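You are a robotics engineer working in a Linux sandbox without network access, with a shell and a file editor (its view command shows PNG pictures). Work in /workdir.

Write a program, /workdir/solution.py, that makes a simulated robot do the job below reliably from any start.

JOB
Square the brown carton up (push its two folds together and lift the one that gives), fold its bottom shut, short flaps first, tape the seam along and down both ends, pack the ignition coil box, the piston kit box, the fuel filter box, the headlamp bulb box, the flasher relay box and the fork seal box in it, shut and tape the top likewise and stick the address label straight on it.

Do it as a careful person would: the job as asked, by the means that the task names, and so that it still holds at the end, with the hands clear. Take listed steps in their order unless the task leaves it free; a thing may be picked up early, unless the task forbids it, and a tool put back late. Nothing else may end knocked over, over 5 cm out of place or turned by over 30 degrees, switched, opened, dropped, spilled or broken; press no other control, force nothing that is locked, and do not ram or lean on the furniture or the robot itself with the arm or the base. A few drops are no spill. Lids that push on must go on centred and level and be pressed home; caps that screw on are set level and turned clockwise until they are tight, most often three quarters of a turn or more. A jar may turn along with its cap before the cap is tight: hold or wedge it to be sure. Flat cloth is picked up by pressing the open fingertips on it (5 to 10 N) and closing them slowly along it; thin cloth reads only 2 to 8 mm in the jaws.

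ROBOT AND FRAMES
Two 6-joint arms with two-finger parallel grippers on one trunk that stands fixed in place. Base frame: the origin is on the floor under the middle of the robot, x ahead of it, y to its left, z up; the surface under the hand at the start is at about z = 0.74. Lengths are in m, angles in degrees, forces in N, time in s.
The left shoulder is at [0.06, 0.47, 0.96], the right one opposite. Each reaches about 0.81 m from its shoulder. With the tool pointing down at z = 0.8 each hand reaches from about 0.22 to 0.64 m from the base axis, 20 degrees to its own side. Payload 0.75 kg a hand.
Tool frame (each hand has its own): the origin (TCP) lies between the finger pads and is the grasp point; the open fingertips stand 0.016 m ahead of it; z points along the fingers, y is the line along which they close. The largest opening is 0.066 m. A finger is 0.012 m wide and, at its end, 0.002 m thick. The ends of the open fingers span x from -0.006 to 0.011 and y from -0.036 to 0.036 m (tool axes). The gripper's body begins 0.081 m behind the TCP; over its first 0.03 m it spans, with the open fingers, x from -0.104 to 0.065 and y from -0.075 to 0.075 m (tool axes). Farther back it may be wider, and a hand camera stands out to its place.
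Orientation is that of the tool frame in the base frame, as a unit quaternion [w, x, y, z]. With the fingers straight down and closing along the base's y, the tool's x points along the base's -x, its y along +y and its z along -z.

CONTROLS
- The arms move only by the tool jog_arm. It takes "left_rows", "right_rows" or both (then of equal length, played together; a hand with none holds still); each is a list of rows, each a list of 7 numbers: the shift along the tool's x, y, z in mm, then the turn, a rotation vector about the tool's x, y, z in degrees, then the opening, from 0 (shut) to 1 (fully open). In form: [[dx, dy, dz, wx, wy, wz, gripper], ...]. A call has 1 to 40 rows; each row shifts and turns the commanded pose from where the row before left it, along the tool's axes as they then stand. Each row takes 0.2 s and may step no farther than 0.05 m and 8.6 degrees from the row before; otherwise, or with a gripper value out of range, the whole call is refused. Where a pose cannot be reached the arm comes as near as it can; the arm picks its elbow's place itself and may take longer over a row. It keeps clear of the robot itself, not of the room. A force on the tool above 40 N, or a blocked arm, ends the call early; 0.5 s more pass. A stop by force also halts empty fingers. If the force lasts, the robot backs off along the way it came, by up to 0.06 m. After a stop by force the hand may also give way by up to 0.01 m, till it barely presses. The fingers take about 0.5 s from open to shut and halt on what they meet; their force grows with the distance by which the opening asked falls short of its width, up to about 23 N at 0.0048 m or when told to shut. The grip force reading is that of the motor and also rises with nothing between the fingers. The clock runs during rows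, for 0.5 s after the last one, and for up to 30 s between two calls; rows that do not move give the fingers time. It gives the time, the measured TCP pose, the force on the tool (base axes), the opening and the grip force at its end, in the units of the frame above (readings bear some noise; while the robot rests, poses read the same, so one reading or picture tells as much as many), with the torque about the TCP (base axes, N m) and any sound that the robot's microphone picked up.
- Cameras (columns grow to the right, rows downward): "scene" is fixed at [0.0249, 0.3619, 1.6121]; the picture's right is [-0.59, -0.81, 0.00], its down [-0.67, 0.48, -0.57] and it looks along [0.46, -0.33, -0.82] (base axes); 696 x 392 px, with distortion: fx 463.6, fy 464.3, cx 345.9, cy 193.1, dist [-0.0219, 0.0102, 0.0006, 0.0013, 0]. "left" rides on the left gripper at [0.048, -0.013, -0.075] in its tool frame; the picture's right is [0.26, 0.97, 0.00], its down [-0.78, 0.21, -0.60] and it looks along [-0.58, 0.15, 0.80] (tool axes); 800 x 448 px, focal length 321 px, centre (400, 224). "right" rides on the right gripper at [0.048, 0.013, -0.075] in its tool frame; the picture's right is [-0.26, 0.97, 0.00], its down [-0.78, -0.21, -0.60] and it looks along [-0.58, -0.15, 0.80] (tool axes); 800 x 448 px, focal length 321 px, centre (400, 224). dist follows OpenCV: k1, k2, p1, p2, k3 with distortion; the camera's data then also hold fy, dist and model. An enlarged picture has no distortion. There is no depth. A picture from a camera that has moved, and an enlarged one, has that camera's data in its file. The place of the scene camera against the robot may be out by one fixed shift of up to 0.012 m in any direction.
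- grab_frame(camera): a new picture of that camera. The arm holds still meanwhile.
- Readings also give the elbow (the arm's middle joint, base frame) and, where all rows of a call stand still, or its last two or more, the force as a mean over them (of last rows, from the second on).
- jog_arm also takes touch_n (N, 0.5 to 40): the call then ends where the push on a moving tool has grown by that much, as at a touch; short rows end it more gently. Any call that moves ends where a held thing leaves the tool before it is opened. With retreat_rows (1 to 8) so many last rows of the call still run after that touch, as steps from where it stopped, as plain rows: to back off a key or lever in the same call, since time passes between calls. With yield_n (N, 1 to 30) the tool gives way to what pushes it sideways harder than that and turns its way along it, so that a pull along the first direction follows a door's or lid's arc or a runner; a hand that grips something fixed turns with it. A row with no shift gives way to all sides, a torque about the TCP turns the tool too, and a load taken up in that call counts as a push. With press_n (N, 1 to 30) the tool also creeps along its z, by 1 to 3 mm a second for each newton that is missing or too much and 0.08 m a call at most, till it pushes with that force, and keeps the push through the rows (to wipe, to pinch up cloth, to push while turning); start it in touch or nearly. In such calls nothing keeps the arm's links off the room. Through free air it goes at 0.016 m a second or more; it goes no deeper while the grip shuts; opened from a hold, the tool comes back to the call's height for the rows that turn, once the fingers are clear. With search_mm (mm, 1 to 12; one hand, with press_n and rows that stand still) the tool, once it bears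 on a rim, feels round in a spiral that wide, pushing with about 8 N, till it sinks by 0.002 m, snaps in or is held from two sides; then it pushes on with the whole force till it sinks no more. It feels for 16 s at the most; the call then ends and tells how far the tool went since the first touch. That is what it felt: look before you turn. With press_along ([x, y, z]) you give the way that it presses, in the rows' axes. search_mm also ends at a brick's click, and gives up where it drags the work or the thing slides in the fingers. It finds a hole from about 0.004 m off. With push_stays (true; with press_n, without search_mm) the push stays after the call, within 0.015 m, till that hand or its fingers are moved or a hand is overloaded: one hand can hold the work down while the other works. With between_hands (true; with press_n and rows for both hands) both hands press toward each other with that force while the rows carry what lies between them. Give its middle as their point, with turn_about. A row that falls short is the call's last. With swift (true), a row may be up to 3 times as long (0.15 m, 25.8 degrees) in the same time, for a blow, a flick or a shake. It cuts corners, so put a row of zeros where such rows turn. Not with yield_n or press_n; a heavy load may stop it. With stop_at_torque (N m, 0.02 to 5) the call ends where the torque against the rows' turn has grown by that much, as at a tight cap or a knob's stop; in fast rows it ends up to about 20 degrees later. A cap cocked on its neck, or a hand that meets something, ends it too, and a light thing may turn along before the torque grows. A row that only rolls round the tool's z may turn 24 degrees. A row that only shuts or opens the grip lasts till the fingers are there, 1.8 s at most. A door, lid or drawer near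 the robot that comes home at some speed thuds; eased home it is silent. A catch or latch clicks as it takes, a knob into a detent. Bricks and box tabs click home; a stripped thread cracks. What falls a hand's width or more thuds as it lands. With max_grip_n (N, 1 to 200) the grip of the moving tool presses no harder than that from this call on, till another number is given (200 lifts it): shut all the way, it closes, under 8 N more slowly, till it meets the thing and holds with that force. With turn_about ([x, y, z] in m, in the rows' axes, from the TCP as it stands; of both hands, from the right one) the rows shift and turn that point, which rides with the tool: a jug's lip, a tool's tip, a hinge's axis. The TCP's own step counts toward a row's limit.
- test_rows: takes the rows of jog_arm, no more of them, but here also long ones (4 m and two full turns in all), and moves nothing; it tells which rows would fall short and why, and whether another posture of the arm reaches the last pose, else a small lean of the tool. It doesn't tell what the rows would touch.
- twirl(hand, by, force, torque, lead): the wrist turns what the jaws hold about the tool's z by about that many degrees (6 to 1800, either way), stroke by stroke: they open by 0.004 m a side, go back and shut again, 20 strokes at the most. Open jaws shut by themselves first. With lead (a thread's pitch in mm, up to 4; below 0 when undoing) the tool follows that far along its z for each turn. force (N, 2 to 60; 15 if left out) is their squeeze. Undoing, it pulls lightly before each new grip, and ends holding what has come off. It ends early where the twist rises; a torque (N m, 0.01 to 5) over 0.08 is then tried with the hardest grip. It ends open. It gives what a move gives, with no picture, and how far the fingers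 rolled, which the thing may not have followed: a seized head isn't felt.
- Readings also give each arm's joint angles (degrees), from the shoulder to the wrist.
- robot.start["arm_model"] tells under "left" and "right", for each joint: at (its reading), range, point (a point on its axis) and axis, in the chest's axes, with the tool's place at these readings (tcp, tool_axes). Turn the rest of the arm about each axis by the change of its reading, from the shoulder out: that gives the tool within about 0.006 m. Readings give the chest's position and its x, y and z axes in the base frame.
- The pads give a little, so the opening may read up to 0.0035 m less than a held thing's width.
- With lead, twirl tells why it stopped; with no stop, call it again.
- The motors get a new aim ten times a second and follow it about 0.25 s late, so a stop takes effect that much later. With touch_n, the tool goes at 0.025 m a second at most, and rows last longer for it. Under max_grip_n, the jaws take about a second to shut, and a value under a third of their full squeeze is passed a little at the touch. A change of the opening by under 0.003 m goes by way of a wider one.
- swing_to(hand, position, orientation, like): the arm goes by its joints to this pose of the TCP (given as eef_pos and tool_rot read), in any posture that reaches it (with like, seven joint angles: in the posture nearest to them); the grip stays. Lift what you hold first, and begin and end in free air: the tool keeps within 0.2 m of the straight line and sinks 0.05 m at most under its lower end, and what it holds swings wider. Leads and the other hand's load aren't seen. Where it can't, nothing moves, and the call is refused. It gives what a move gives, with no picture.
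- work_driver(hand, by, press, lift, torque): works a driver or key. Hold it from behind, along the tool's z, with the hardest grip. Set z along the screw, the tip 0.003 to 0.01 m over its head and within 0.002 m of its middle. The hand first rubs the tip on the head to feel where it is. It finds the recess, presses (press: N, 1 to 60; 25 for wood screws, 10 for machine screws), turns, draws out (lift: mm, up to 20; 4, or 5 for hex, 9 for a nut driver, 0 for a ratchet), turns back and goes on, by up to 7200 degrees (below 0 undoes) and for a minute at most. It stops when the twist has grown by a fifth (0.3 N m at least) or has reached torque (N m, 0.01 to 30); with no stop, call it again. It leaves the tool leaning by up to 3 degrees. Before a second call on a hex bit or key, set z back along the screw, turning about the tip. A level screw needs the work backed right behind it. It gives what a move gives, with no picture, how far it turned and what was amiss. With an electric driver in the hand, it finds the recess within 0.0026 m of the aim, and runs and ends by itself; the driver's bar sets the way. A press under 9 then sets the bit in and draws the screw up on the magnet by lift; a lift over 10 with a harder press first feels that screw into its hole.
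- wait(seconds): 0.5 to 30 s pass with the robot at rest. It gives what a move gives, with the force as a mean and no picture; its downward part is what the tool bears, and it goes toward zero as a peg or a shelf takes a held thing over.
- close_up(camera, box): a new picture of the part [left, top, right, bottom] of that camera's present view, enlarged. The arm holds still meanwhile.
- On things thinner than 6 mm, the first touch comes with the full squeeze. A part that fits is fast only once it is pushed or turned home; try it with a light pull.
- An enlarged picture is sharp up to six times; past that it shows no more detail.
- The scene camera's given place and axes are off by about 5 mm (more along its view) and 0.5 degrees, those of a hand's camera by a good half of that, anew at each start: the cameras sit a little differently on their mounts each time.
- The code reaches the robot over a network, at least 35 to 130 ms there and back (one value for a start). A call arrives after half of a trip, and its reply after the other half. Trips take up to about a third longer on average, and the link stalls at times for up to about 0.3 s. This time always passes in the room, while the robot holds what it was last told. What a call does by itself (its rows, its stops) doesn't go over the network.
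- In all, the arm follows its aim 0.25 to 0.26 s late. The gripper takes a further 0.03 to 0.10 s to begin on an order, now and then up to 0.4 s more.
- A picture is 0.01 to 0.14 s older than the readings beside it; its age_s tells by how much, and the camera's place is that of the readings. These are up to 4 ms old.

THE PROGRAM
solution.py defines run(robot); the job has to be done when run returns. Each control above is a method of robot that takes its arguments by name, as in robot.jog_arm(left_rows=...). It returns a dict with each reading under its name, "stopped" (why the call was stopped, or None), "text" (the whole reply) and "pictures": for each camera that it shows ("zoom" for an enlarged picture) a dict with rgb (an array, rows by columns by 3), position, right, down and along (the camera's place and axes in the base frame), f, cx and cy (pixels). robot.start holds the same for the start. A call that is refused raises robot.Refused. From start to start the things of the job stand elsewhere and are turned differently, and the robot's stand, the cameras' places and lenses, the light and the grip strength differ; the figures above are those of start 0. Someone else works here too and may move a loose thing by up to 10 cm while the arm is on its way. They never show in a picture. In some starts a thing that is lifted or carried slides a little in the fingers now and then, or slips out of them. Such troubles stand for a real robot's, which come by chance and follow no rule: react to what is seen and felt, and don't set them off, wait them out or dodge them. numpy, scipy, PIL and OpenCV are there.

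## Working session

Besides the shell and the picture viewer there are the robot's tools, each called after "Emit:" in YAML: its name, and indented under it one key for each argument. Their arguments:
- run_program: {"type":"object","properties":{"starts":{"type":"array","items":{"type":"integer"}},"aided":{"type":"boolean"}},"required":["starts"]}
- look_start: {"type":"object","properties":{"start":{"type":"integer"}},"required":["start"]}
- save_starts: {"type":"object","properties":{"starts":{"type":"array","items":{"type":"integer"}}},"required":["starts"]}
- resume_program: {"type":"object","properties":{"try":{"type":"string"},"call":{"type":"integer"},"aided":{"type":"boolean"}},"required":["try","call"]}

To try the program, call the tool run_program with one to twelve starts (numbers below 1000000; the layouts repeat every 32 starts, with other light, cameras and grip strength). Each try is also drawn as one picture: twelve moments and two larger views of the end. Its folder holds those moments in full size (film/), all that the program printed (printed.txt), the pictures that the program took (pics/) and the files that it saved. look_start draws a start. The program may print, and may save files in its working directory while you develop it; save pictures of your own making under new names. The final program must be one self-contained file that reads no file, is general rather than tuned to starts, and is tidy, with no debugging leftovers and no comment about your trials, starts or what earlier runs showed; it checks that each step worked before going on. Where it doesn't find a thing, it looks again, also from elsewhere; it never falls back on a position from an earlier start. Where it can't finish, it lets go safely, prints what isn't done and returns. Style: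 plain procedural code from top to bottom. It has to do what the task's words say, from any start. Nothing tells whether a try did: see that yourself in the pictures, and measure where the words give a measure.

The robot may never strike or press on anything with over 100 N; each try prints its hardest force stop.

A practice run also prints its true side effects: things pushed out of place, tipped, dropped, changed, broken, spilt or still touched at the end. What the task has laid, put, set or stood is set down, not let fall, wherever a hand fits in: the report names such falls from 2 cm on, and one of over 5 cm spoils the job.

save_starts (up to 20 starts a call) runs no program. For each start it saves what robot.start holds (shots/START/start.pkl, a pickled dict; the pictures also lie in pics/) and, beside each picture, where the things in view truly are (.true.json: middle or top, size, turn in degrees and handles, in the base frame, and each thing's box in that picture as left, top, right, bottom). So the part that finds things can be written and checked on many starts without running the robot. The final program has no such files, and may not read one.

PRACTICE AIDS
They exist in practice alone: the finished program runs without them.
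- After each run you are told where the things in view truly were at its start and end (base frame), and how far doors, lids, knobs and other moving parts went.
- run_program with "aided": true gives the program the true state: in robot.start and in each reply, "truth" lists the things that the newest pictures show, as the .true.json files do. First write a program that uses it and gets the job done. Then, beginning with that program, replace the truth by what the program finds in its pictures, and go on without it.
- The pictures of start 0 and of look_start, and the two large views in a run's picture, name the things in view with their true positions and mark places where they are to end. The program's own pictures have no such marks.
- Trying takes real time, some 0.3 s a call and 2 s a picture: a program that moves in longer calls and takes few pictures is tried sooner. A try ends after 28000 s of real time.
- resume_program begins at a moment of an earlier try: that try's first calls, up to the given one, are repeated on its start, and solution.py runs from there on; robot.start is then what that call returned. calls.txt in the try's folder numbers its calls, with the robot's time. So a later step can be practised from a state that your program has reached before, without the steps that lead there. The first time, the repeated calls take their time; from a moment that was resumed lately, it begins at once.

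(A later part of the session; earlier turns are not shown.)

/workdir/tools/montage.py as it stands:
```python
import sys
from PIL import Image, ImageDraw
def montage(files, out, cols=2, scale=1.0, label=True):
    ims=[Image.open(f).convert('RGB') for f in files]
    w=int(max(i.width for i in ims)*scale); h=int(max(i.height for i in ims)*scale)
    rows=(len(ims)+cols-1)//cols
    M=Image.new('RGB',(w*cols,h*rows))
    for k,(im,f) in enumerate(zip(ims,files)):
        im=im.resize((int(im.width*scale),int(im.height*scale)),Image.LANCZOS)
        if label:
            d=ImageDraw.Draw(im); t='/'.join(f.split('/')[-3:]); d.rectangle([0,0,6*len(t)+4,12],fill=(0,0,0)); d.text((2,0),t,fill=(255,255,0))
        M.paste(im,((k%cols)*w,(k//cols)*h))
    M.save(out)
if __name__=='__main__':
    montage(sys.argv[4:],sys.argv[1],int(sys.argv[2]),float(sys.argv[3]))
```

```bash
cd /workdir; cat src/kin.py src/geom.py src/move.py
```

```text
import time, pickle, re
import numpy as np
import cv2
from scipy.spatial.transform import Rotation as Rot

HANDS = ('left', 'right')
SHOULDER = {'left': np.array([0.06, 0.47, 0.96]), 'right': np.array([0.06, -0.47, 0.96])}
JOINT_SIGN = {'left': np.array([-1, 1, 1, -1, 1, -1]), 'right': np.ones(6)}
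JOINT_LOW = np.radians([-175, -104, -88, -175, -105, -175])
JOINT_HIGH = np.radians([175, 70, 88, 175, 126, 175])
UPPER_ARM = np.array([0.05955, 0.0, 0.3])
FOREARM, WRIST_TO_TCP = 0.3, 0.1998
TOOL_AT_ZERO = np.array([[0.0, 0, 1], [0, 1, 0], [-1, 0, 0]])
EX, EY, EZ = np.eye(3)
S = {}

def unit(v):
    v = np.asarray(v, float)
    return v / np.linalg.norm(v)

def rx(a):
    c, s = np.cos(a), np.sin(a)
    return np.array([[1, 0, 0], [0, c, -s], [0, s, c]])

def ry(a):
    c, s = np.cos(a), np.sin(a)
    return np.array([[c, 0, s], [0, 1, 0], [-s, 0, c]])

def rz(a):
    c, s = np.cos(a), np.sin(a)
    return np.array([[c, -s, 0], [s, c, 0], [0, 0, 1]])

def rotvec(v):
    return cv2.Rodrigues(np.asarray(v, float))[0]

def logrot(R):
    return Rot.from_matrix(R).as_rotvec()

def tool(z, x):
    z = unit(z)
    x = unit(np.asarray(x, float) - z * (np.asarray(x, float) @ z))
    return np.column_stack([x, np.cross(z, x), z])

def chain(hand, q):
    R1 = rz(q[0]); R2 = R1 @ ry(q[1]); R3 = R2 @ ry(q[2]); R4 = R3 @ rx(q[3]); R5 = R4 @ ry(q[4]); R6 = R5 @ rx(q[5])
    shoulder = SHOULDER[hand]
    elbow = shoulder + R2 @ UPPER_ARM
    wrist = elbow + R3[:, 0] * FOREARM
    points = np.array([shoulder, shoulder, elbow, wrist, wrist, wrist])
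    axes = np.array([EZ, R1[:, 1], R1[:, 1], R3[:, 0], R4[:, 1], R5[:, 0]])
    return wrist + R5[:, 0] * WRIST_TO_TCP, R6 @ TOOL_AT_ZERO, points, axes

def fk(hand, q):
    return chain(hand, q)[:2]

def jacobian(hand, q):
    p, R, points, axes = chain(hand, q)
    return np.vstack([np.cross(axes, p - points).T, axes.T])

def ik(hand, p, R, near):
    w = p - R[:, 2] * WRIST_TO_TCP - SHOULDER[hand]
    upper = np.linalg.norm(UPPER_ARM)
    r, d = np.hypot(w[0], w[1]), np.linalg.norm(w)
    if d > upper + FOREARM - 0.002:
        return None
    q1 = np.arctan2(w[1], w[0])
    rise = np.arctan2(w[2], r) + np.arccos((upper ** 2 + d * d - FOREARM ** 2) / (2 * upper * d))
    q2 = np.arctan2(UPPER_ARM[2], UPPER_ARM[0]) - rise
    q3 = -np.arctan2(w[2] - upper * np.sin(rise), r - upper * np.cos(rise)) - q2
    M = (rz(q1) @ ry(q2 + q3)).T @ R @ TOOL_AT_ZERO.T
    options = []
    for s in (1, -1):
        q = np.array([q1, q2, q3, np.arctan2(s * M[1, 0], -s * M[2, 0]), s * np.arccos(np.clip(M[0, 0], -1, 1)), np.arctan2(s * M[0, 1], s * M[0, 2])])
        options.append(near + (q - near + np.pi) % (2 * np.pi) - np.pi)
    return min(options, key=lambda q: np.abs(q - near).sum())

def margin(q):
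    return -9.0 if q is None else np.degrees(min((q - JOINT_LOW).min(), (JOINT_HIGH - q).min()))

def quat_mat(q):
    return Rot.from_quat([q[1], q[2], q[3], q[0]]).as_matrix()

def read_joints(hand, reply):
    a = np.array(reply[hand + '_joint angles'], float)[[0, 1, 3, 4, 5, 6]]
    return np.radians(a - [0, 0, 90, 0, 0, 0]) * JOINT_SIGN[hand]

def spheres(hand, q, width):
    p, R, points, axes = chain(hand, q)
    balls = [(x, s * (width / 2 + y), z, r) for s in (-1, 1) for x, y, z, r in
             ((0.0025, 0.002, 0.012, 0.005), (0.002, 0.007, -0.003, 0.009), (0.001, 0.013, -0.026, 0.014), (0, 0.02, -0.056, 0.021))]
    balls += [(0, y, -0.098, 0.021) for y in (-0.052, -0.026, 0, 0.026, 0.052)]
    balls += [(-0.08, 0, -0.112, 0.029), (-0.045, 0, -0.115, 0.02), (0.052, -0.013 * np.sign(SHOULDER[hand][1]), -0.08, 0.016),
              (0, 0, -0.13, 0.033), (0, 0, -0.165, 0.033), (0, 0, -0.2, 0.036)]
    balls = np.array(balls)
    arm = [points[3] + (points[2] - points[3]) * t for t in (0.2, 0.4, 0.6, 0.8, 1.0)]
    return np.vstack([p + balls[:, :3] @ R.T, arm]), np.append(balls[:, 3], [0.036] * 5)

MAX_OPENING = 0.066
TABLE = 0.74

def begin(robot):
    S['robot'] = robot
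    S['offset'] = {h: np.zeros(6) for h in HANDS}
    S['grip'] = {h: 1.0 for h in HANDS}
    S['aim'], S['cmd'], S['lag'], S['q'] = {}, {}, {}, {}
    take_reply(robot.start)
    for h in HANDS:
        aim_here(h)

def take_reply(reply):
    S['reply'] = reply
    for h in HANDS:
        listed = read_joints(h, reply)
        solved = ik(h, np.array(reply[h + '_eef_pos']), quat_mat(reply[h + '_tool_rot']), listed)
        S['q'][h] = listed if solved is None or np.abs(solved - listed).max() > 0.004 else solved
    return reply

def sag_and_friction(hand, q):
    p, R, points, axes = chain(hand, q)
    lever = lambda x: np.einsum('ij,ij->i', np.cross(x - points, -EZ), axes)
    g = 0.5 * (lever(points[2]) * [0, 1, 0, 0, 0, 0] + lever(points[3]) + lever(p))
    sag = g * [0, -1.8, -1.0, -4.5, -3.2, 0] - [0, 0, 0.15, 0, 0, 0]
    return np.radians(sag), np.radians([0.15, 0.22 + abs(g[1]), 0.48, 0.27, 0.28, 0.2])

def aim_here(hand):
    S['aim'][hand] = S['q'][hand].copy()
    S['cmd'][hand] = S['q'][hand].copy()
    S['lag'][hand] = np.zeros(6)

def resync(hand):
    q = S['aim'][hand] + S['lag'][hand] + sag_and_friction(hand, S['aim'][hand])[0]
    p, R = fk(hand, q)
    angles = np.insert(np.degrees(q * JOINT_SIGN[hand]) + [0, 0, 90, 0, 0, 0], 2, 0.0)
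    take_reply(S['robot'].swing_to(hand=hand, position=p.tolist(), orientation=Rot.from_matrix(R).as_quat()[[3, 0, 1, 2]].tolist(), like=angles.tolist()))
    S['cmd'][hand] = q

def pose(hand):
    return fk(hand, S['q'][hand] + S['offset'][hand])

def aimed(hand):
    return fk(hand, S['aim'][hand] + S['offset'][hand])

def between(a, b, t):
    return a[0] + (b[0] - a[0]) * t, a[1] @ rotvec(logrot(a[1].T @ b[1]) * t)

def joint_path(hand, poses):
    q = S['aim'][hand] + S['offset'][hand]
    path = []
    for p, R in poses:
        q = ik(hand, p, R, q)
        if margin(q) < -0.5:
            raise ValueError('%s hand cannot reach %s %s %s' % (hand, np.round(p, 3), np.round(R.T, 2).tolist(), q if q is None else np.degrees(q).round()))
        path.append(q - S['offset'][hand])
    return path

def rows_between(hand, a, b, parts=1):
    a, b = fk(hand, a), fk(hand, b)
    poses = [between(a, b, i / parts) for i in range(parts + 1)]
    return [[float(v) for v in (*R0.T @ (p1 - p0) * 1000, *np.degrees(logrot(R0.T @ R1)), S['grip'][hand])] for (p0, R0), (p1, R1) in zip(poses, poses[1:])]

def send(rows, **options):
    total = len(next(iter(rows.values())))
    size = int(np.ceil(total / np.ceil(total / 40)))
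    for first in range(0, total, size):
        reply = take_reply(S['robot'].jog_arm(**{h + '_rows': r[first:first + size] for h, r in rows.items()}, **options))
        short = re.search(r'.*out of reach.*', reply['text'])
        if reply['stopped'] or short:
            note('stopped', (reply['stopped'] or short.group(0))[:150])
            S['stop'] = reply
            for h in rows:
                S['aim'][h] = S['q'][h].copy()
            for h in HANDS:
                resync(h)
            return False
    return True

def play(paths, grips=None, **options):
    commands, rows = {}, {h: [] for h in paths}
    for h, path in paths.items():
        commands[h] = [S['cmd'][h]]
        for q in path:
            sag, friction = sag_and_friction(h, q)
            S['lag'][h] = np.clip(S['lag'][h] + (q - S['aim'][h]) * 3, -friction, friction)
            S['aim'][h] = q
            commands[h].append(np.clip(q + S['lag'][h] + sag, JOINT_LOW, JOINT_HIGH))
        S['cmd'][h] = commands[h][-1]
    for k in range(len(next(iter(paths.values())))):
        steps = [(fk(h, c[k]), fk(h, c[k + 1])) for h, c in commands.items()]
        parts = 1 + int(max(max(np.linalg.norm(b[0] - a[0]) / 0.048, np.degrees(np.linalg.norm(logrot(a[1].T @ b[1]))) / 8.4) for a, b in steps))
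        for h in paths:
            if grips and h in grips:
                S['grip'][h] = grips[h][k]
            rows[h] += rows_between(h, commands[h][k], commands[h][k + 1], parts)
    return send(rows, **options)

def move(left=None, right=None, speed=0.2, **options):
    goals = {h: g if isinstance(g, list) else [g] for h, g in zip(HANDS, (left, right)) if g is not None}
    poses, grips = {h: [] for h in goals}, {h: [] for h in goals}
    last = {h: aimed(h) for h in goals}
    grip = dict(S['grip'])
    for k in range(max(len(g) for g in goals.values())):
        step = {h: g[min(k, len(g) - 1)] for h, g in goals.items()}
        n = max(max(np.linalg.norm(w[0] - last[h][0]) / (0.2 * speed),
                    np.degrees(np.linalg.norm(logrot(last[h][1].T @ w[1]))) / min(7.5, 60 * speed)) for h, w in step.items())
        n = max(1, int(np.ceil(n - 1e-6)))
        for h, w in step.items():
            grip[h] = w[2] if len(w) > 2 else grip[h]
            poses[h] += [between(last[h], (np.array(w[0], float), w[1]), (i + 1) / n) for i in range(n)]
            grips[h] += [grip[h]] * n
            last[h] = (np.array(w[0], float), w[1])
    return play({h: joint_path(h, poses[h]) for h in goals}, grips, **options)

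def swing(left=None, right=None, speed=1.0):
    goals = {h: g for h, g in zip(HANDS, (left, right)) if g is not None}
    ends = {}
    for h, (p, R) in goals.items():
        options = [ik(h, np.array(p, float), R, np.array([0, 0, 0, a, b, c])) for a in (0.0,) for b in (1.2, -1.2) for c in (0.0,)]
        ends[h] = max(options, key=lambda q: min(margin(q), 10) * 5 - (0 if q is None else np.degrees(np.abs(q - S['aim'][h]).max()) * 0.1)) - S['offset'][h]
    n = 1
    while True:
        paths = {h: [S['aim'][h] + (q - S['aim'][h]) * (i + 1) / n for i in range(n)] for h, q in ends.items()}
        steps = [(fk(h, a), fk(h, b)) for h, path in paths.items() for a, b in zip([S['aim'][h]] + path, path)]
        if all(np.linalg.norm(a[0] - b[0]) < 0.042 * speed and np.linalg.norm(logrot(a[1].T @ b[1])) < 0.135 * speed for a, b in steps):
            return play(paths)
        n += 1

def grip(left=None, right=None, rows=3, **options):
    goals = {h: g for h, g in zip(HANDS, (left, right)) if g is not None}
    return play({h: [S['aim'][h]] * rows for h in goals}, {h: [g] * rows for h, g in goals.items()}, **options)

def settle(*hands, tolerance=0.0015, tries=3):
    for _ in range(tries):
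        off = [h for h in hands if tolerance < np.linalg.norm(pose(h)[0] - aimed(h)[0]) < 0.02]
        if not off:
            return
        rows = {}
        for h in off:
            sag, friction = sag_and_friction(h, S['aim'][h])
            error = S['aim'][h] - S['q'][h]
            held = S['cmd'][h] - S['q'][h] - sag
            push = np.where(held * error > 0, np.maximum(np.abs(held), 0.7 * friction), 0.85 * friction) * np.sign(error)
            cmd = np.where(np.abs(error) > 0.001, S['aim'][h] + sag + push, S['cmd'][h])
            rows[h] = rows_between(h, S['cmd'][h], cmd)
            S['cmd'][h], S['lag'][h] = cmd, np.clip(cmd - S['aim'][h] - sag, -friction, friction)
        if not send(rows):
            return
```

```bash
cd /workdir; cat src/dev.py exp/lib0.py exp/e18.py; cat tools/mk.sh tools/m.sh tools/show.sh tools/out.sh
```

```text
np.set_printoptions(precision=3, suppress=True, linewidth=200)
LOG = []
def note(*a):
    with open('log.txt', 'a') as f: print('%.0f' % S['reply']['t'], *a, file=f)
def truth():
    T = {t['name'].replace('brown carton ', ''): t for t in S['reply'].get('truth', [])}
    S.setdefault('seen', {}).update(T)
    return T
def state(tag='', hands=HANDS):
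    r = S['reply']; out = []
    for h in hands:
        p, R = pose(h); pa, Ra = aimed(h)
        out.append('%s p%s e%s F%s w%.4f' % (h[0], p, np.round((p - pa) * 1e3, 1), r[h + '_force'], r[h + '_grip_width']))
    note(tag, ' '.join(out))
def carton_state():
    T = truth(); c = T.get('brown carton')
    ang = {''.join(w[0] for w in n.split()): t['now'] for n, t in T.items() if 'now' in t and ('flap' in n or 'wall' in n)}
    note('   carton', c and (c['centre'], c['yaw'], c['tilt']), ang)
def snap(cam='scene', at=None, half=0.2, tag=''):
    robot = S['robot']
    if at is None:
        r = robot.grab_frame(camera=cam); pic = r['pictures'][cam]
    else:
        pic = robot.start.get('pictures', {}).get('scene') if cam == 'scene' else None
        if pic is None:
            pic = S.get('scenepic') if cam == 'scene' and 'scenepic' in S else robot.grab_frame(camera=cam)['pictures'][cam]
            if cam == 'scene': S['scenepic'] = pic
        d = np.array(at) - pic['position']; z = d @ pic['along']
        u, v = pic['cx'] + pic['f'] * (d @ pic['right']) / z, pic['cy'] + pic['f'] * (d @ pic['down']) / z
        w = half * pic['f'] / z; H, W = pic['rgb'].shape[:2]
        r = robot.close_up(camera=cam, box=[int(max(0, u - w * 1.5)), int(max(0, v - w * 0.85)), int(min(W, u + w * 1.5)), int(min(H, v + w * 0.85))]); pic = r['pictures']['zoom']
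    if 'truth' in r: S['reply'] = dict(S['reply'], truth=r['truth'])
    S['nsnap'] = S.get('nsnap', 0) + 1
    cv2.imwrite('s%02d_%s.jpg' % (S['nsnap'], tag), pic['rgb'][:, :, ::-1])
    return pic
def save_state(name='state.pkl'):
    pickle.dump({k: v for k, v in S.items() if k not in ('robot', 'reply', 'scenepic')}, open(name, 'wb'))
def begin0(robot):
    begin(robot)
    S['offset'] = {'left': np.radians([0.79, -0.74, 0.79, -1.81, -1.32, -2.49]), 'right': np.radians([-1.49, -0.45, 0.18, 4.81, -1.11, -3.25])}
DOWN = tool([0, 0, -1], [-1, 0, 0])
def A(*v): return np.array(v, float)

def tip_pose(tip, R, side=0, width=MAX_OPENING):
    return tip - R @ [0.0025, side * width / 2, 0.016], R
def lagrep(h):
    print('      cmd-q', np.round(np.degrees(S['cmd'][h] - S['q'][h]), 2), 'lag', np.round(np.degrees(S['lag'][h]), 2))
MOCK = lambda: type(S['robot']).__name__ == 'Mock'
KNOWN = {0: ([0.4228, 0.3604], [0.79, -0.74, 0.79, -1.81, -1.32, -2.49], [-1.49, -0.45, 0.18, 4.81, -1.11, -3.25]),
         1: ([0.4031, 0.308], [-0.87, 0, 0, 1.39, -0.86, -5], [0.15, -0.13, 0.18, -1.67, 0.46, -0.65]),
         3: ([0.464, 0.3803], [0, 0, 0, 0.06, -0.22, 0.68], [-1.09, -0.14, -0.25, 2.64, 0, 0.52]),
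         5: ([0.4366, 0.3826], [0.47, -0.73, 0.25, -1.63, -0.5, 2.86], [-0.16, -0.29, -0.38, 0.04, 1.12, -1.37])}
def begin_known(robot, start=None):
    begin(robot)
    k = start if start is not None else min(KNOWN, key=lambda k: np.linalg.norm(A(*KNOWN[k][0]) - robot.start['left_eef_pos'][:2]))
    S['offset'] = {'left': np.radians(KNOWN[k][1]), 'right': np.radians(KNOWN[k][2])}
    for h in HANDS: resync(h)
    return k
def show(*names):
    T = truth()
    for n in names:
        for k, t in T.items():
            if n in k: note('  ', k, {a: b for a, b in t.items() if a not in ('name', 'box', 'size')})
sind = lambda a: np.sin(np.radians(a))
cosd = lambda a: np.cos(np.radians(a))
def frame():
    T = truth(); c = T.get('brown carton')
    if c is None:
        t = T.get('front bottom flap')
        c = S['seen']['brown carton']
    yaw = np.radians(c['yaw']); u = A(np.cos(yaw), np.sin(yaw), 0)
    return A(*c['centre'][:2], 0.74), u, np.cross(EZ, u)
def slide(goal, yaw=-90):
    c, u, v = frame(); g = A(*goal, 0.74); ug = A(cosd(yaw), sind(yaw), 0); vg = np.cross(EZ, ug)
    R = tool([0.35, 0, -1], [-1, 0, 0])
    at = lambda c, u, v, z: dict(left=tip_pose(c - u * 0.05 - v * 0.03 + EZ * z, R), right=tip_pose(c + u * 0.19 - v * 0.03 + EZ * (z + 0.003), R))
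    move(**at(c, u, v, 0.04)); move(**at(c, u, v, 0.006), speed=0.04)
    d = g - c; d = d + unit(d) * 0.006
    move(**at(c + d, ug, vg, 0.006), speed=0.06)
    move(**{h: (aimed(h)[0] + EZ * 0.08, R) for h in HANDS}, speed=0.1)
    if MOCK(): S['robot'].truth[0]['centre'][:2] = goal; S['robot'].truth[0]['yaw'] = yaw
    move(left=(A(0.36, 0.25, 0.9), DOWN))
    snap(); carton_state()
def arc(P, u, v, vr, lean=22):
    RR = tool(-u * sind(lean) - EZ * cosd(lean), -v); side = int(np.sign(RR[:, 1] @ u))
    return lambda a, z: tip_pose(P(a, vr, z), RR, side)
def cs():
    T = truth(); c = T.get('brown carton'); w = [180 - t['now'] if 'back' in n else t['now'] for n, t in T.items() if 'wall' in n and 'now' in t]
    return 'c%s th%s' % (c and (c['centre'], c['yaw'], c['tilt']), w[:1])
def st(tag, hands=HANDS):
    r = S['reply']
    note(tag, ' '.join('%s e%s F%s' % (h[0], np.round((pose(h)[0] - aimed(h)[0]) * 1e3).astype(int), np.round(r[h + '_force']).astype(int)) for h in hands), cs())

def ledge(lean=48, u0=0.022, extra=0.006, vr=-0.108, press=0.005):
    slide([0.48, 0.04])
    c, u, v = frame()
    P = lambda a, b, z: c + u * a + v * b + EZ * z
    RP = tool(v * sind(lean) - EZ * cosd(lean), u); low = -np.sign(RP[2, 1])
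    H = lambda a, b, z: (P(a, b, z) - RP @ [0.0025, 0.002 * low, 0.016], RP, 0)
    F = arc(P, u, v, vr)
    swing(left=H(u0, -0.135, 0.06)[:2], right=F(0.268, 0.1))
    move(left=H(u0, -0.135, 0.025), right=F(0.268, 0.03)); move(left=H(u0, -0.135, 0.008), right=F(0.268, 0.002), speed=0.04); settle('left'); st('low')
    move(left=H(u0, -0.122, 0.007), speed=0.02); st('in')
    move(left=[H(u0, -0.121, 0.002), H(u0, -0.119, 0.0), H(u0 - 0.002, -0.120, -press)], speed=0.02); snap('left'); snap(); st('pressed')
    note(pose('left')[0]); c0 = c; c, u, v = frame(); H0 = aimed('left')
    move(right=F(0.256 - extra, 0.002), speed=0.02); snap(); st('push')
    A_ = lambda a: F(0.11 + 0.148 * cosd(a) - extra, 0.002 + 0.148 * sind(a - 2) - 0.012 * sind(a))
    for a in (6, 10, 15):
        move(right=A_(a), speed=0.03); st('lift %d' % a); note(pose('left')[0])
    move(left=(H0[0] + v * 0.012, H0[1]), speed=0.02); snap('left'); snap(); st('slid in'); note(pose('left')[0])
    move(left=(H0[0] + v * 0.008 - u * 0.03 - EZ * 0.003, H0[1]), speed=0.02); st('along'); note(pose('left')[0])
    for a in (30, 60, 90, 115):
        if not move(right=[A_(b) for b in (a - 10, a)], speed=0.05): break
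        st('lift %d' % a)
    move(right=[A_(b) for b in (100, 80, 60, 45)], speed=0.06); snap(at=P(0, 0, 0.05), half=0.2); st('back')
def overbend():
    snap(); c, u, v = frame()
    P = lambda a, b, z: c + u * a + v * b + EZ * z
    p, R = aimed('left'); move(left=(p - v * 0.02 + EZ * 0.08, R)); RS = tool(u * 0.2 - EZ, u)
    swing(left=(P(-0.13, -0.01, 0.15), RS)); move(left=(P(-0.13, -0.01, 0.028), RS, 1)); move(left=(P(-0.02, -0.01, 0.028), RS), speed=0.06); move(left=(P(-0.06, -0.01, 0.15), RS))
    if MOCK(): S["robot"].truth[0]["centre"][1] -= 0.095
    snap(); st('pushed'); c, u, v = frame()
    RP = tool(v * sind(48) - EZ * cosd(48), u); low = -np.sign(RP[2, 1])
    H = lambda a, b, z: (P(a, b, z) - RP @ [0.0, 0.002 * low, 0.016], RP, 0)
    move(left=(P(-0.1, -0.2, 0.15), RS)); swing(left=H(-0.03, -0.17, 0.1)[:2])
    move(left=[H(-0.03, -0.14, 0.03), H(-0.03, -0.115, 0.012)], speed=0.05); move(left=H(-0.032, -0.118, -0.008), speed=0.02); snap(); st('held')
    F = arc(P, u, v, -0.07, 25)
    W = lambda a: F(0.11 + 0.13 * cosd(a) + 0.0035 * sind(a), 0.0035 + 0.13 * sind(a) - 0.0035 * cosd(a))
    move(right=[F(0.24, 0.2), F(0.24, 0.1), W(45)], speed=0.1)
    move(right=[W(a) for a in np.linspace(50, 90, 5)], speed=0.06); snap(); st('90')
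    for top in (135, 150, 160):
        move(right=[W(a) for a in np.linspace(90, top, 8)], speed=0.06); snap(at=P(0, 0, 0.05), half=0.2); st('at %d' % top)
        move(right=[W(a) for a in np.linspace(top, 55, 10)], speed=0.08); snap(); st('back')
        take_reply(S['robot'].wait(seconds=10)); snap(); st('later')
    p, R = aimed('left'); move(left=(p - v * 0.02 + EZ * 0.04, R), speed=0.05); snap(at=P(0, 0, 0.05), half=0.2); st('end')
def run(robot):
    if robot.start['t'] > 1:
        begin_known(robot, 3); return overbend()
    k = begin_known(robot)
    {1: ledge, 3: lambda: (slide([0.494, 0.072]), overbend())}[k]()
#!/bin/bash
cd /workdir; cat src/kin.py src/geom.py src/move.py src/dev.py "$@" > solution.py; python3 -c "import ast;ast.parse(open('solution.py').read())"
#!/bin/bash
for s in "$@"; do python3 /workdir/tools/mock.py $s 2>&1 | grep -E "WARN|mock ok|Error|line .*test" | awk '/^WARN/{k=$0; sub(/^WARN call [0-9]+ /,"",k); sub(/\|.*/,"",k); gsub(/[-0-9]/,"",k); if(seen[k]++>=2) next} {print}' | cut -c1-200; done
#!/bin/bash
# show.sh run cols scale [glob]
cd /workdir; d=$(ls -d runs/$1* | tail -1); python3 tools/montage.py view/a.png ${2:-3} ${3:-0.7} $(ls $d/${4:-s*.jpg})
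#!/bin/bash
cd /workdir; d=$(ls -d runs/$1* | tail -1); sed -e "s/, '[a-z][a-z]f': -\?0\.[0-9]//g; s/ w0\.06[56][0-9]*//g; s/'//g" $(ls $d/log.txt 2>/dev/null) $d/printed.txt | cut -c1-${2:-190}
```

View /workdir/start0/pics/000_scene.png

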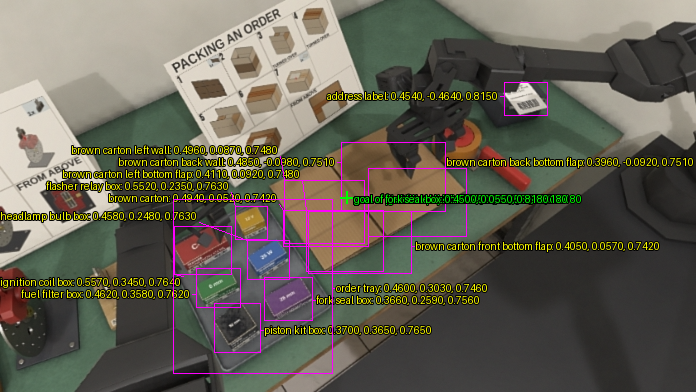

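```bash
cd /workdir; cat shots/0/pics/*scene*.true.json | python3 -c "
import json,sys
d=json.load(sys.stdin)
d=d if isinstance(d,list) else d.get('things',d)
for t in d: print(t)
"; cat tools/mock.py
```

```text
{'name': 'brown carton', 'centre': [0.494, 0.052, 0.742], 'size': [0.22, 0.101, 0.004], 'yaw': -93.0, 'tilt': 0, 'foot_top_z': [0.74, 0.743], 'box': [283, 210, 368, 246]}
{'name': 'ignition coil box', 'centre': [0.557, 0.345, 0.764], 'size': [0.095, 0.05, 0.04], 'yaw': -90.0, 'tilt': 0, 'foot_top_z': [0.744, 0.784], 'box': [174, 226, 231, 274]}
{'name': 'brown carton inside', 'top': [0.45, 0.055, 0.818], 'size': [0.208, 0.138], 'yaw': -93.0}
{'name': 'piston kit box', 'centre': [0.37, 0.365, 0.765], 'size': [0.058, 0.055, 0.042], 'yaw': -88.0, 'tilt': 0, 'foot_top_z': [0.744, 0.786], 'box': [214, 303, 260, 352]}
{'name': 'fuel filter box', 'centre': [0.462, 0.358, 0.762], 'size': [0.07, 0.036, 0.036], 'yaw': -95.0, 'tilt': 0, 'foot_top_z': [0.744, 0.78], 'box': [196, 268, 240, 307]}
{'name': 'headlamp bulb box', 'centre': [0.458, 0.248, 0.763], 'size': [0.068, 0.038, 0.038], 'yaw': -89.0, 'tilt': 0, 'foot_top_z': [0.744, 0.782], 'box': [247, 240, 289, 279]}
{'name': 'flasher relay box', 'centre': [0.552, 0.235, 0.763], 'size': [0.05, 0.04, 0.038], 'yaw': -96.0, 'tilt': 0, 'foot_top_z': [0.744, 0.782], 'box': [235, 206, 267, 239]}
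{'name': 'fork seal box', 'centre': [0.366, 0.259, 0.756], 'size': [0.08, 0.044, 0.024], 'yaw': -94.0, 'tilt': 0, 'foot_top_z': [0.744, 0.768], 'box': [264, 277, 312, 320]}
{'name': 'address label', 'centre': [0.454, -0.464, 0.815], 'size': [0.076, 0.114, 0.0], 'yaw': -107.0, 'tilt': 0, 'foot_top_z': [0.814, 0.816], 'box': [504, 82, 547, 115]}
{'name': 'brown carton back bottom flap', 'centre': [0.396, -0.092, 0.751], 'handles': [[0.364, -0.126, 0.751]], 'moves': 'turns', 'axis': [-0.06, -1.0, 0.0], 'pivot': [0.434, -0.095, 0.751], 'now': 0.0, 'shut_open': [90.0, 0.0], 'box': [368, 168, 466, 236]}
{'name': 'order tray', 'centre': [0.46, 0.303, 0.746], 'size': [0.23, 0.3, 0.012], 'yaw': -92.0, 'tilt': 0, 'foot_top_z': [0.74, 0.752], 'box': [173, 199, 332, 373]}
{'name': 'brown carton front bottom flap', 'centre': [0.405, 0.057, 0.742], 'handles': [[0.378, 0.095, 0.742]], 'moves': 'turns', 'axis': [0.06, 1.0, 0.0], 'pivot': [0.444, 0.055, 0.742], 'now': 0.0, 'shut_open': [90.0, 0.0], 'box': [308, 211, 411, 273]}
{'name': 'brown carton left bottom flap', 'centre': [0.411, 0.092, 0.748], 'handles': [[0.38, 0.07, 0.749]], 'moves': 'turns', 'axis': [-0.06, -1.0, 0.03], 'pivot': [0.45, 0.09, 0.748], 'now': 0.0, 'shut_open': [90.0, 0.0], 'box': [306, 210, 383, 271]}
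{'name': 'new pad pin', 'centre': [0.537, 0.508, 0.766], 'size': [0.012, 0.012, 0.063], 'yaw': 35.0, 'tilt': 90, 'foot_top_z': [0.76, 0.772]}
{'name': 'brown carton back wall', 'centre': [0.485, -0.098, 0.751], 'moves': 'turns', 'axis': [-1.0, 0.06, 0.0], 'pivot': [0.478, -0.207, 0.749], 'now': 178.0, 'shut_open': [90.0, 0.0], 'box': [341, 142, 445, 211]}
{'name': 'brown carton left wall', 'centre': [0.496, 0.087, 0.748], 'moves': 'turns', 'axis': [-1.0, 0.06, 0.0], 'pivot': [0.492, 0.012, 0.749], 'now': 2.0, 'shut_open': [90.0, 0.0], 'box': [284, 180, 364, 243]}
"""Kinematics-only stand-in for the robot: catches crashes and unreachable poses in experiment scripts."""
import sys, os, runpy, json, pickle, io, contextlib
sys.path.insert(0,'/workdir/src')
from kin import *
exec(open('/workdir/src/geom.py').read())
class Mock:
    class Refused(Exception): pass
    def __init__(s, start=0):
        s.start=pickle.load(open(f'/workdir/shots/{start}/start.pkl','rb'))
        s.truth=json.load(open(f'/workdir/shots/{start}/pics/000_scene.true.json'))['things']+[dict(name='red tape gun',centre=[0.425,-0.278,0.769],yaw=3.0,tilt=0,handles=[[0.333,-0.301,0.769]])]
        s.start['truth']=s.truth; s.t=0; s.n=0; s.g={h:1 for h in HANDS}
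        s.T={h:(np.array(s.start[h+'_eef_pos']),quat_mat(s.start[h+'_tool_rot'])) for h in HANDS}; s.q={h:read_joints(h,s.start) for h in HANDS}
    def rep(s):
        r=dict(stopped=None,text='',t=s.t,truth=s.truth,pictures={})
        for h in HANDS:
            q=ik(h,*s.T[h],s.q[h]); s.q[h]=s.q[h] if q is None else q
            r[h+'_eef_pos']=list(s.T[h][0]); r[h+'_tool_rot']=Rot.from_matrix(s.T[h][1]).as_quat()[[3,0,1,2]].tolist()
            r[h+'_joint angles']=np.insert(np.degrees(s.q[h]*JOINT_SIGN[h])+[0,0,90,0,0,0],2,0).tolist()
            r[h+'_force']=[0,0,0]; r[h+'_wrist_torque']=[0,0,0]; r[h+'_grip_width']=max(0.02,s.g[h]*0.066); r[h+'_grasp_force']=0
        return r
    def jog_arm(s,left_rows=None,right_rows=None,**k):
        s.n+=1; worst={}
        for i in range(len(left_rows or right_rows)):
          for h,rows in zip(HANDS,(left_rows,right_rows)):
            if rows:
                r=rows[i]
                assert np.linalg.norm(r[:3])<=50 and np.linalg.norm(r[3:6])<=8.6 and 0<=r[6]<=1 and len(rows)<=40
                p,R=s.T[h]; s.T[h]=(p+R@np.array(r[:3])/1000,R@rotvec(np.radians(r[3:6]))); s.g[h]=r[6]
                q=ik(h,*s.T[h],s.q[h]); 
                if q is None: worst[h+' reach']=-1; continue
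                worst[h+' jump']=min(worst.get(h+' jump',99),35-np.degrees(np.abs(q-s.q[h]).max())); s.q[h]=q
          B={h:spheres(h,s.q[h],s.g[h]*0.066) for h in HANDS}
          v={'hands':1e3*(np.linalg.norm(B['left'][0][:,None]-B['right'][0][None],axis=2)-B['left'][1][:,None]-B['right'][1][None]).min()-8,
             'elbow':1e3*(chain('right',s.q['right'])[2][2][1]+0.53)}
          for h in HANDS:
              c,r=B[h]; body=np.ones(len(r),bool); body[[0,1,4,5]]=False
              v[h+' table']=1e3*(c[body,2]-r[body]-0.742).min(); v[h+' body']=1e3*(np.hypot(np.maximum(c[:,0]-0.2,0),np.maximum(c[:,2]-0.81,0))-r-0.02).min(); v[h+' limit']=margin(s.q[h])-1; v[h+' q5']=abs(np.degrees(s.q[h][4]))-8
          for k_,x in v.items(): worst[k_]=min(worst.get(k_,1e9),x)
        bad={k_:round(float(x)) for k_,x in worst.items() if x<0}
        if bad:
            import traceback
            fr=[f for f in traceback.extract_stack() if 'solution' in f.filename and f.name not in ('send','play','move','swing','grip','settle')]
            print('WARN call',s.n,bad,'|',fr[-1].name,fr[-1].line[:70],file=sys.stderr)
        s.t+=0.6+0.2*len(left_rows or right_rows); return s.rep()
    def swing_to(s,hand,position,orientation,like=None):
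        s.T[hand]=(np.array(position),quat_mat(orientation))
        if like: s.q[hand]=read_joints(hand,{hand+'_joint angles':like})
        return s.rep()
    def wait(s,seconds): s.t+=seconds; return s.rep()
    def grab_frame(s,camera): return dict(pictures={camera:pickle.load(open('/workdir/shots/0/start.pkl','rb'))['pictures'][camera]},truth=s.truth)
    def close_up(s,camera,box): return dict(pictures={'zoom':s.grab_frame(camera)['pictures'][camera]},truth=s.truth)
if __name__=='__main__':
    os.makedirs('/tmp/mock',exist_ok=True); os.chdir('/tmp/mock')
    m=Mock(int(sys.argv[1]) if len(sys.argv)>1 else 0); buf=io.StringIO()
    try:
        with contextlib.redirect_stdout(buf): runpy.run_path('/workdir/solution.py')['run'](m)
        print('mock ok, t=%.0f'%m.t)
    except Exception:
        import traceback; print(buf.getvalue()[-500:]); print(traceback.format_exc()[-900:])
```

```bash
cd /workdir; ls runs/00[1-5]*/ | head -60; ls view; ls runs/034_start3 runs/034_start3/film; cat exp/e14.py exp/e15.py exp/e16.py
```

```text
runs/003_start0/:
calls.txt
film
film.png
pics
printed.txt
solution.py

runs/004_start0/:
calls.txt
film
film.png
pics
printed.txt
solution.py

runs/005_start0/:
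calls.txt
film
film.png
pics
printed.txt
solution.py
a.png
b.png
g0.png
g1.png
g2.png
mask.png
runs/034_start3:
calls.txt
film
film.png
log.txt
pics
printed.txt
s01_.jpg
s02_.jpg
s03_.jpg
s04_.jpg
s05_.jpg
s06_.jpg
s07_.jpg
s08_.jpg
s09_.jpg
s10_.jpg
s11_.jpg
s12_.jpg
s13_.jpg
s14_.jpg
solution.py

runs/034_start3/film:
00_49s.png
01_58s.png
02_63s.png
03_74s.png
04_80s.png
05_88s.png
06_99s.png
07_108s.png
08_119s.png
09_128s.png
10_139s.png
11_140s.png
def square_test(extra, vr):
    c, u, v = frame()
    P = lambda a, b, z: c + u * a + v * b + EZ * z
    hinge = P(0.11, 0, 0)
    RP = tool(v * sind(12) - EZ * cosd(12), -v)
    H = lambda a, b, z: (P(a, b, z) - RP @ [-0.005, 0, 0.016], RP, 0.8)
    RR = tool(-u * sind(22) - EZ * cosd(22), -v); side = int(np.sign(RR[:, 1] @ u))
    F = lambda a, z: tip_pose(P(a, vr, z), RR, side)
    move(left=[H(0.0, -0.135, 0.1), H(0.0, -0.135, 0.03)], right=[F(0.268, 0.12), F(0.268, 0.08)])
    move(left=H(0.0, -0.135, 0.008), speed=0.04); settle('left'); state('low')
    move(left=H(0.0, -0.117, 0.008), speed=0.02); state('in')
    move(left=[H(0.0, -0.1175, 0.004), H(-0.003, -0.123, -0.008)], speed=0.02); state('pressed'); snap('left'); snap(); carton_state()
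    c0 = c; c, u, v = frame()
    move(right=F(0.268, 0.03), speed=0.1); move(right=F(0.268, 0.002), speed=0.04); state('low')
    move(right=F(0.256 - 0.012, 0.002), speed=0.02); state('push'); carton_state()
    for a in (5, 10, 15, 20, 27, 35, 42):
        move(right=F(0.11 + 0.148 * cosd(a) - extra, 0.002 + 0.148 * sind(a - 2)), speed=0.02); state('lift %d' % a); carton_state()
        if a in (15, 27, 42): snap(at=hinge, half=0.2); carton_state()
    for a in (30, 20, 10):
        move(right=F(0.11 + 0.148 * cosd(a) - 0.01, 0.003 + 0.148 * sind(a)), speed=0.03); state('back %d' % a); carton_state()
    p, R = aimed('right'); move(right=[(p + u * 0.025, R), (p + u * 0.025 + EZ * 0.1, R)], speed=0.05); state('release'); snap(at=hinge, half=0.2); carton_state()

def gun_pose():
    g = truth()['red tape gun']; h = A(*g['handles'][0]); yaw = np.radians(g['yaw'])
    return h, A(np.cos(yaw), np.sin(yaw), 0)
def gun_in_hand():
    if MOCK():
        if 'gih' not in S: S['gih'] = gun_in_hand2()
        return S['gih']
    return gun_in_hand2()
def gun_in_hand2():
    g = truth()['red tape gun']; h = A(*g['handles'][0]); p, R = pose('right')
    d = R.T @ (A(*g['centre']) - h); w = EY * np.sign(d[1]); f = unit(d * [1, 0, 1])
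    note('   in hand: handle', R.T @ (h - p), 'd', d, 'incline', np.degrees(np.arctan2(f[0], f[2])))
    return R.T @ (h - p) + f * 0.2355, np.column_stack([f, w, np.cross(f, w)])
def gun_test(incline, tilt, press):
    c, u, v = frame()
    move(right=(A(0.33, -0.3, 0.93), tool([0.6, 0, -1], [-1, 0, 0])), left=(A(0.4, 0.2, 0.95), DOWN)); snap('right'); show('tape')
    h, f = gun_pose(); w = np.cross(EZ, f)
    RV = tool(-EZ * cosd(20) + f * sind(20), -f); views = []
    for d in (0.13, 0.2, 0.06):
        move(right=(h + f * d + EZ * 0.12 + w * 0.01, RV)); pic = snap('right'); views.append((pic, S['q']['right'].copy(), pose('right'), truth().get('red tape gun')))
    pickle.dump(views, open('views.pkl', 'wb'))
    RG = tool(f * cosd(incline) - EZ * sind(incline), f)
    g = h + f * 0.044 - EZ * 0.005
    swing(right=(g - RG[:, 2] * 0.1, RG)); move(right=(g, RG, 0.65), speed=0.1); grip(right=0, rows=5); state('grip', ['right']); snap(); gun_in_hand()
    move(right=(g + EZ * 0.15, RG), speed=0.08); state('lift', ['right']); snap(at=g + EZ * 0.1, half=0.25); roller, G = gun_in_hand()
    def gun(p, Gn):
        R = Gn @ G.T
        return p - R @ roller, R
    m = -v
    def Gm(t):
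        f = -EZ * cosd(t) - m * sind(t); w = -m * cosd(t) + EZ * sind(t)
        return np.column_stack([f, w, np.cross(f, w)])
    p0 = c + u * 0.17 + v * 0.04
    move(right=(g + EZ * 0.25, RG), speed=0.1); swing(right=gun(p0 + EZ * 0.12, Gm(tilt)), speed=0.5); snap(at=p0 + EZ * 0.2, half=0.25); roller, G = gun_in_hand()
    move(right=gun(p0 + EZ * 0.045, Gm(tilt)), speed=0.1); state('nose down', ['right']); snap('right'); show('tape')
    RH = tool(u * 0.7 - EZ, -u)
    move(left=[tip_pose(c + u * 0.03 + EZ * 0.06, RH)]); move(left=tip_pose(c + u * 0.03 + EZ * 0.006, RH), speed=0.04)
    for tilt, press in ((25, 0.016), (50, 0.008), (0, 0.016), (-30, 0.008), (-55, 0.008)):
        p0 = c + u * 0.17 + v * (0.1 if tilt > 0 else 0.04 if tilt > -40 else 0.0)
        move(right=gun(p0 + EZ * 0.055, Gm(tilt)), speed=0.1)
        move(right=gun(p0 + EZ * 0.0, Gm(tilt)), speed=0.02, touch_n=2); state('touch %d' % tilt, ['right'])
        p, R = aimed('right')
        move(right=(p - EZ * press, R), speed=0.02); take_reply(S['robot'].wait(seconds=1)); state('press', ['right']); snap('left')
        move(right=(p - EZ * press + m * 0.05, R), speed=0.03); state('draw', ['right']); gun_in_hand()
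        move(right=(p + m * 0.05 + EZ * 0.03, R), speed=0.03); state('raise', ['right']); snap('left'); snap(at=p0 + EZ * 0.03, half=0.12); show('tape')

def run(robot):
    k = begin_known(robot)
    {1: lambda: square_test(0.03, -0.108), 5: lambda: gun_test(90, 25, 0.005)}[k]()
def square_test(lean, opening, u0, extra, vr=-0.108, press=0.010):
    c, u, v = frame()
    P = lambda a, b, z: c + u * a + v * b + EZ * z
    hinge = P(0.11, 0, 0)
    RP = tool(v * sind(lean) - EZ * cosd(lean), -v)
    H = lambda a, b, z: (P(a, b, z) - RP @ [-0.005, 0, 0.016], RP, opening)
    RR = tool(-u * sind(22) - EZ * cosd(22), -v); side = int(np.sign(RR[:, 1] @ u))
    F = lambda a, z: tip_pose(P(a, vr, z), RR, side)
    move(left=[H(u0, -0.135, 0.1), H(u0, -0.135, 0.03)], right=[F(0.268, 0.12), F(0.268, 0.08)])
    move(left=H(u0, -0.135, 0.009), speed=0.04); settle('left'); state('low')
    move(left=H(u0, -0.117, 0.009), speed=0.02); state('in')
    move(left=[H(u0, -0.1175, 0.005), H(u0 - 0.003, -0.123, 0.005 - press)], speed=0.02); state('pressed'); snap('left'); snap(); carton_state()
    c, u, v = frame()
    move(right=F(0.268, 0.03), speed=0.1); move(right=F(0.268, 0.002), speed=0.04); state('low')
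    move(right=F(0.256 - 0.010, 0.002), speed=0.02); state('push'); carton_state()
    for a in (5, 10, 15, 20, 27, 35, 45, 55, 65, 75):
        if not move(right=F(0.11 + 0.148 * cosd(a) - extra, 0.002 + 0.148 * sind(a - 2)), speed=0.03): break
        state('lift %d' % a); carton_state()
        if a in (15, 35, 75): snap(at=hinge, half=0.2); snap('left'); carton_state()
    p, R = aimed('right'); move(right=[(p + u * 0.08 - EZ * 0.03, R), (p + u * 0.11 + EZ * 0.05, R)], speed=0.04); state('release'); snap(at=hinge, half=0.2); carton_state()
    p, R = aimed('left'); move(left=(p - R[:, 2] * 0.08, R), speed=0.05); snap(at=hinge, half=0.2); carton_state()

def gun_pose():
    g = truth()['red tape gun']; h = A(*g['handles'][0]); yaw = np.radians(g['yaw'])
    return h, A(np.cos(yaw), np.sin(yaw), 0)
def zoom(cam, at, half):
    return snap(cam, at=at, half=half)
def poke():
    move(right=(A(0.33, -0.3, 0.93), tool([0.6, 0, -1], [-1, 0, 0])), left=(A(0.4, 0.2, 0.95), DOWN)); snap('right')
    h, f = gun_pose(); w = np.cross(EZ, f)
    G = lambda a, b, z: h * [1, 1, 0] + f * a + w * b + EZ * z
    views = []
    for d, RV in ((0.19, tool(-EZ * cosd(14) + f * sind(14), -f)), (0.235, tool(-EZ * cosd(30) + f * sind(30), f))):
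        swing(right=(G(d, -0.03, 0.88), RV)); move(right=(G(d, -0.03, 0.85), RV)); pic = zoom('right', G(0.235, -0.03, 0.78), 0.035); views.append((pic, S['q']['right'].copy(), pose('right'), truth().get('red tape gun')))
    pickle.dump(views, open('views.pkl', 'wb'))
    n = unit(f + w); tail = G(0.239, -0.023, 0.78)
    RT = tool(-EZ * cosd(12) - n * sind(12) + unit(f - w) * 0.5, n)
    T = lambda d, z=0: (tail + n * d + EZ * z - RT @ [-0.006, 0, 0.016], RT, 0)
    swing(right=T(0.03, 0.06)[:2]); move(right=[T(0.03, 0.06), T(0.03)], speed=0.06); zoom('right', tail, 0.05)
    move(right=T(-0.012), speed=0.01); state('poke', ['right']); zoom('right', tail, 0.05); show('tape')
    move(right=T(0.04), speed=0.02); state('back', ['right']); zoom('right', tail, 0.06); show('tape'); snap(at=tail, half=0.08)

def run(robot):
    k = begin_known(robot)
    {0: lambda: square_test(20, 0.3, 0.0, 0.018, press=0.013), 1: lambda: square_test(20, 0.3, 0.005, 0.02, press=0.013), 3: lambda: square_test(15, 0.0, 0.005, 0.02, press=0.013), 5: poke}[k]()
def square_test(lean, u0, extra, sign, vr=-0.108, press=0.013, top=115):
    slide([0.485, 0.06])
    c, u, v = frame()
    P = lambda a, b, z: c + u * a + v * b + EZ * z
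    hinge = P(0.11, 0, 0)
    RP = tool(v * sind(lean) - EZ * cosd(lean), u * sign); low = -np.sign(RP[2, 1])
    H = lambda a, b, z: (P(a, b, z) - RP @ [0.0, 0.002 * low, 0.016], RP, 0)
    RR = tool(-u * sind(22) - EZ * cosd(22), -v); side = int(np.sign(RR[:, 1] @ u))
    F = lambda a, z: tip_pose(P(a, vr, z), RR, side)
    swing(left=H(u0, -0.135, 0.06)[:2], right=F(0.268, 0.1))
    move(left=H(u0, -0.135, 0.025)); move(left=H(u0, -0.135, 0.008), speed=0.04); settle('left'); state('low')
    move(left=H(u0, -0.120, 0.007), speed=0.02); state('in')
    move(left=[H(u0, -0.119, 0.003), H(u0 - 0.003, -0.124, 0.004 - press)], speed=0.02); state('pressed'); snap('left'); snap(); carton_state()
    c, u, v = frame()
    move(right=F(0.268, 0.03), speed=0.1); move(right=F(0.268, 0.002), speed=0.04); state('low')
    move(right=F(0.256 - 0.010, 0.002), speed=0.02); state('push'); carton_state()
    for a in (5, 10, 20, 30, 45, 60, 75, 90, 103, top):
        if not move(right=F(0.11 + 0.148 * cosd(a) - extra * max(0.4, cosd(a)), 0.002 + 0.148 * sind(a - 2) - 0.012 * sind(a)), speed=0.03): break
        state('lift %d' % a); carton_state()
        if a in (20, 60, top): snap(at=hinge, half=0.2); snap('left'); carton_state()
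    p, R = aimed('right'); move(right=[(p + u * 0.1, R), (p + u * 0.12 + EZ * 0.06, R)], speed=0.04); state('release'); snap(at=hinge, half=0.2); carton_state()
    p, R = aimed('left'); move(left=(p - R[:, 2] * 0.03 + EZ * 0.03, R), speed=0.05); snap(at=hinge, half=0.2); carton_state()

def run(robot):
    k = begin_known(robot)
    {1: lambda: square_test(45, 0.015, 0.018, 1), 3: lambda: square_test(40, 0.015, 0.012, -1)}[k]()
```

```bash
cd /workdir; ls runs/00[1-9]*/pics | head -80; ls runs
```

```text
runs/003_start0/pics:
000_left.json
000_left.png
000_right.json
000_right.png
000_scene.json
000_scene.png
003_right.json
003_right.png
006_right.json
006_right.png
007_scene.json
007_scene.png
008_zoom.json
008_zoom.png
009_zoom.json
009_zoom.png
011_right.json
011_right.png
013_right.json
013_right.png

runs/004_start0/pics:
000_left.json
000_left.png
000_right.json
000_right.png
000_scene.json
000_scene.png
003_zoom.json
003_zoom.png
004_zoom.json
004_zoom.png
005_zoom.json
005_zoom.png
006_zoom.json
006_zoom.png
010_right.json
010_right.png
011_zoom.json
011_zoom.png
016_right.json
016_right.png
017_zoom.json
017_zoom.png
019_right.json
019_right.png
020_zoom.json
020_zoom.png

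runs/005_start0/pics:
000_left.json
000_left.png
000_right.json
000_right.png
000_scene.json
000_scene.png
029_right.json
029_right.png
032_right.json
032_right.png
033_scene.json
033_scene.png
035_right.json
035_right.png

runs/006_start0/pics:
000_left.json
000_left.png
000_right.json
000_right.png
000_scene.json
000_scene.png
002_scene.json
002_scene.png
004_left.json
004_left.png
007_left.json
007_left.png
009_left.json
003_start0
004_start0
005_start0
006_start0
006_start1
006_start3
006_start5
007_start0
008_start0
009_start0
009_start3
010_start0
010_start3
011_start0
012_start0
012_start3
013_start0
014_start0
015_start0
016_start0
017_start0
018_start0
019_start0
020_start0
021_start0
022_start0
023_start0
024_start0
024_start1
024_start3
024_start5
025_start0
025_start1
025_start3
025_start5
026_start1
026_start5
027_start1
027_start3
027_start5
028_start1
028_start3
029_start1
030_start3
031_start1
032_start3
033_start1
034_start3
```

```bash
cd /workdir; python3 tools/montage.py view/a.png 2 1.0 runs/004_start0/pics/003_zoom.png runs/004_start0/pics/004_zoom.png runs/004_start0/pics/005_zoom.png runs/004_start0/pics/006_zoom.png
```

```text
(no output)
```

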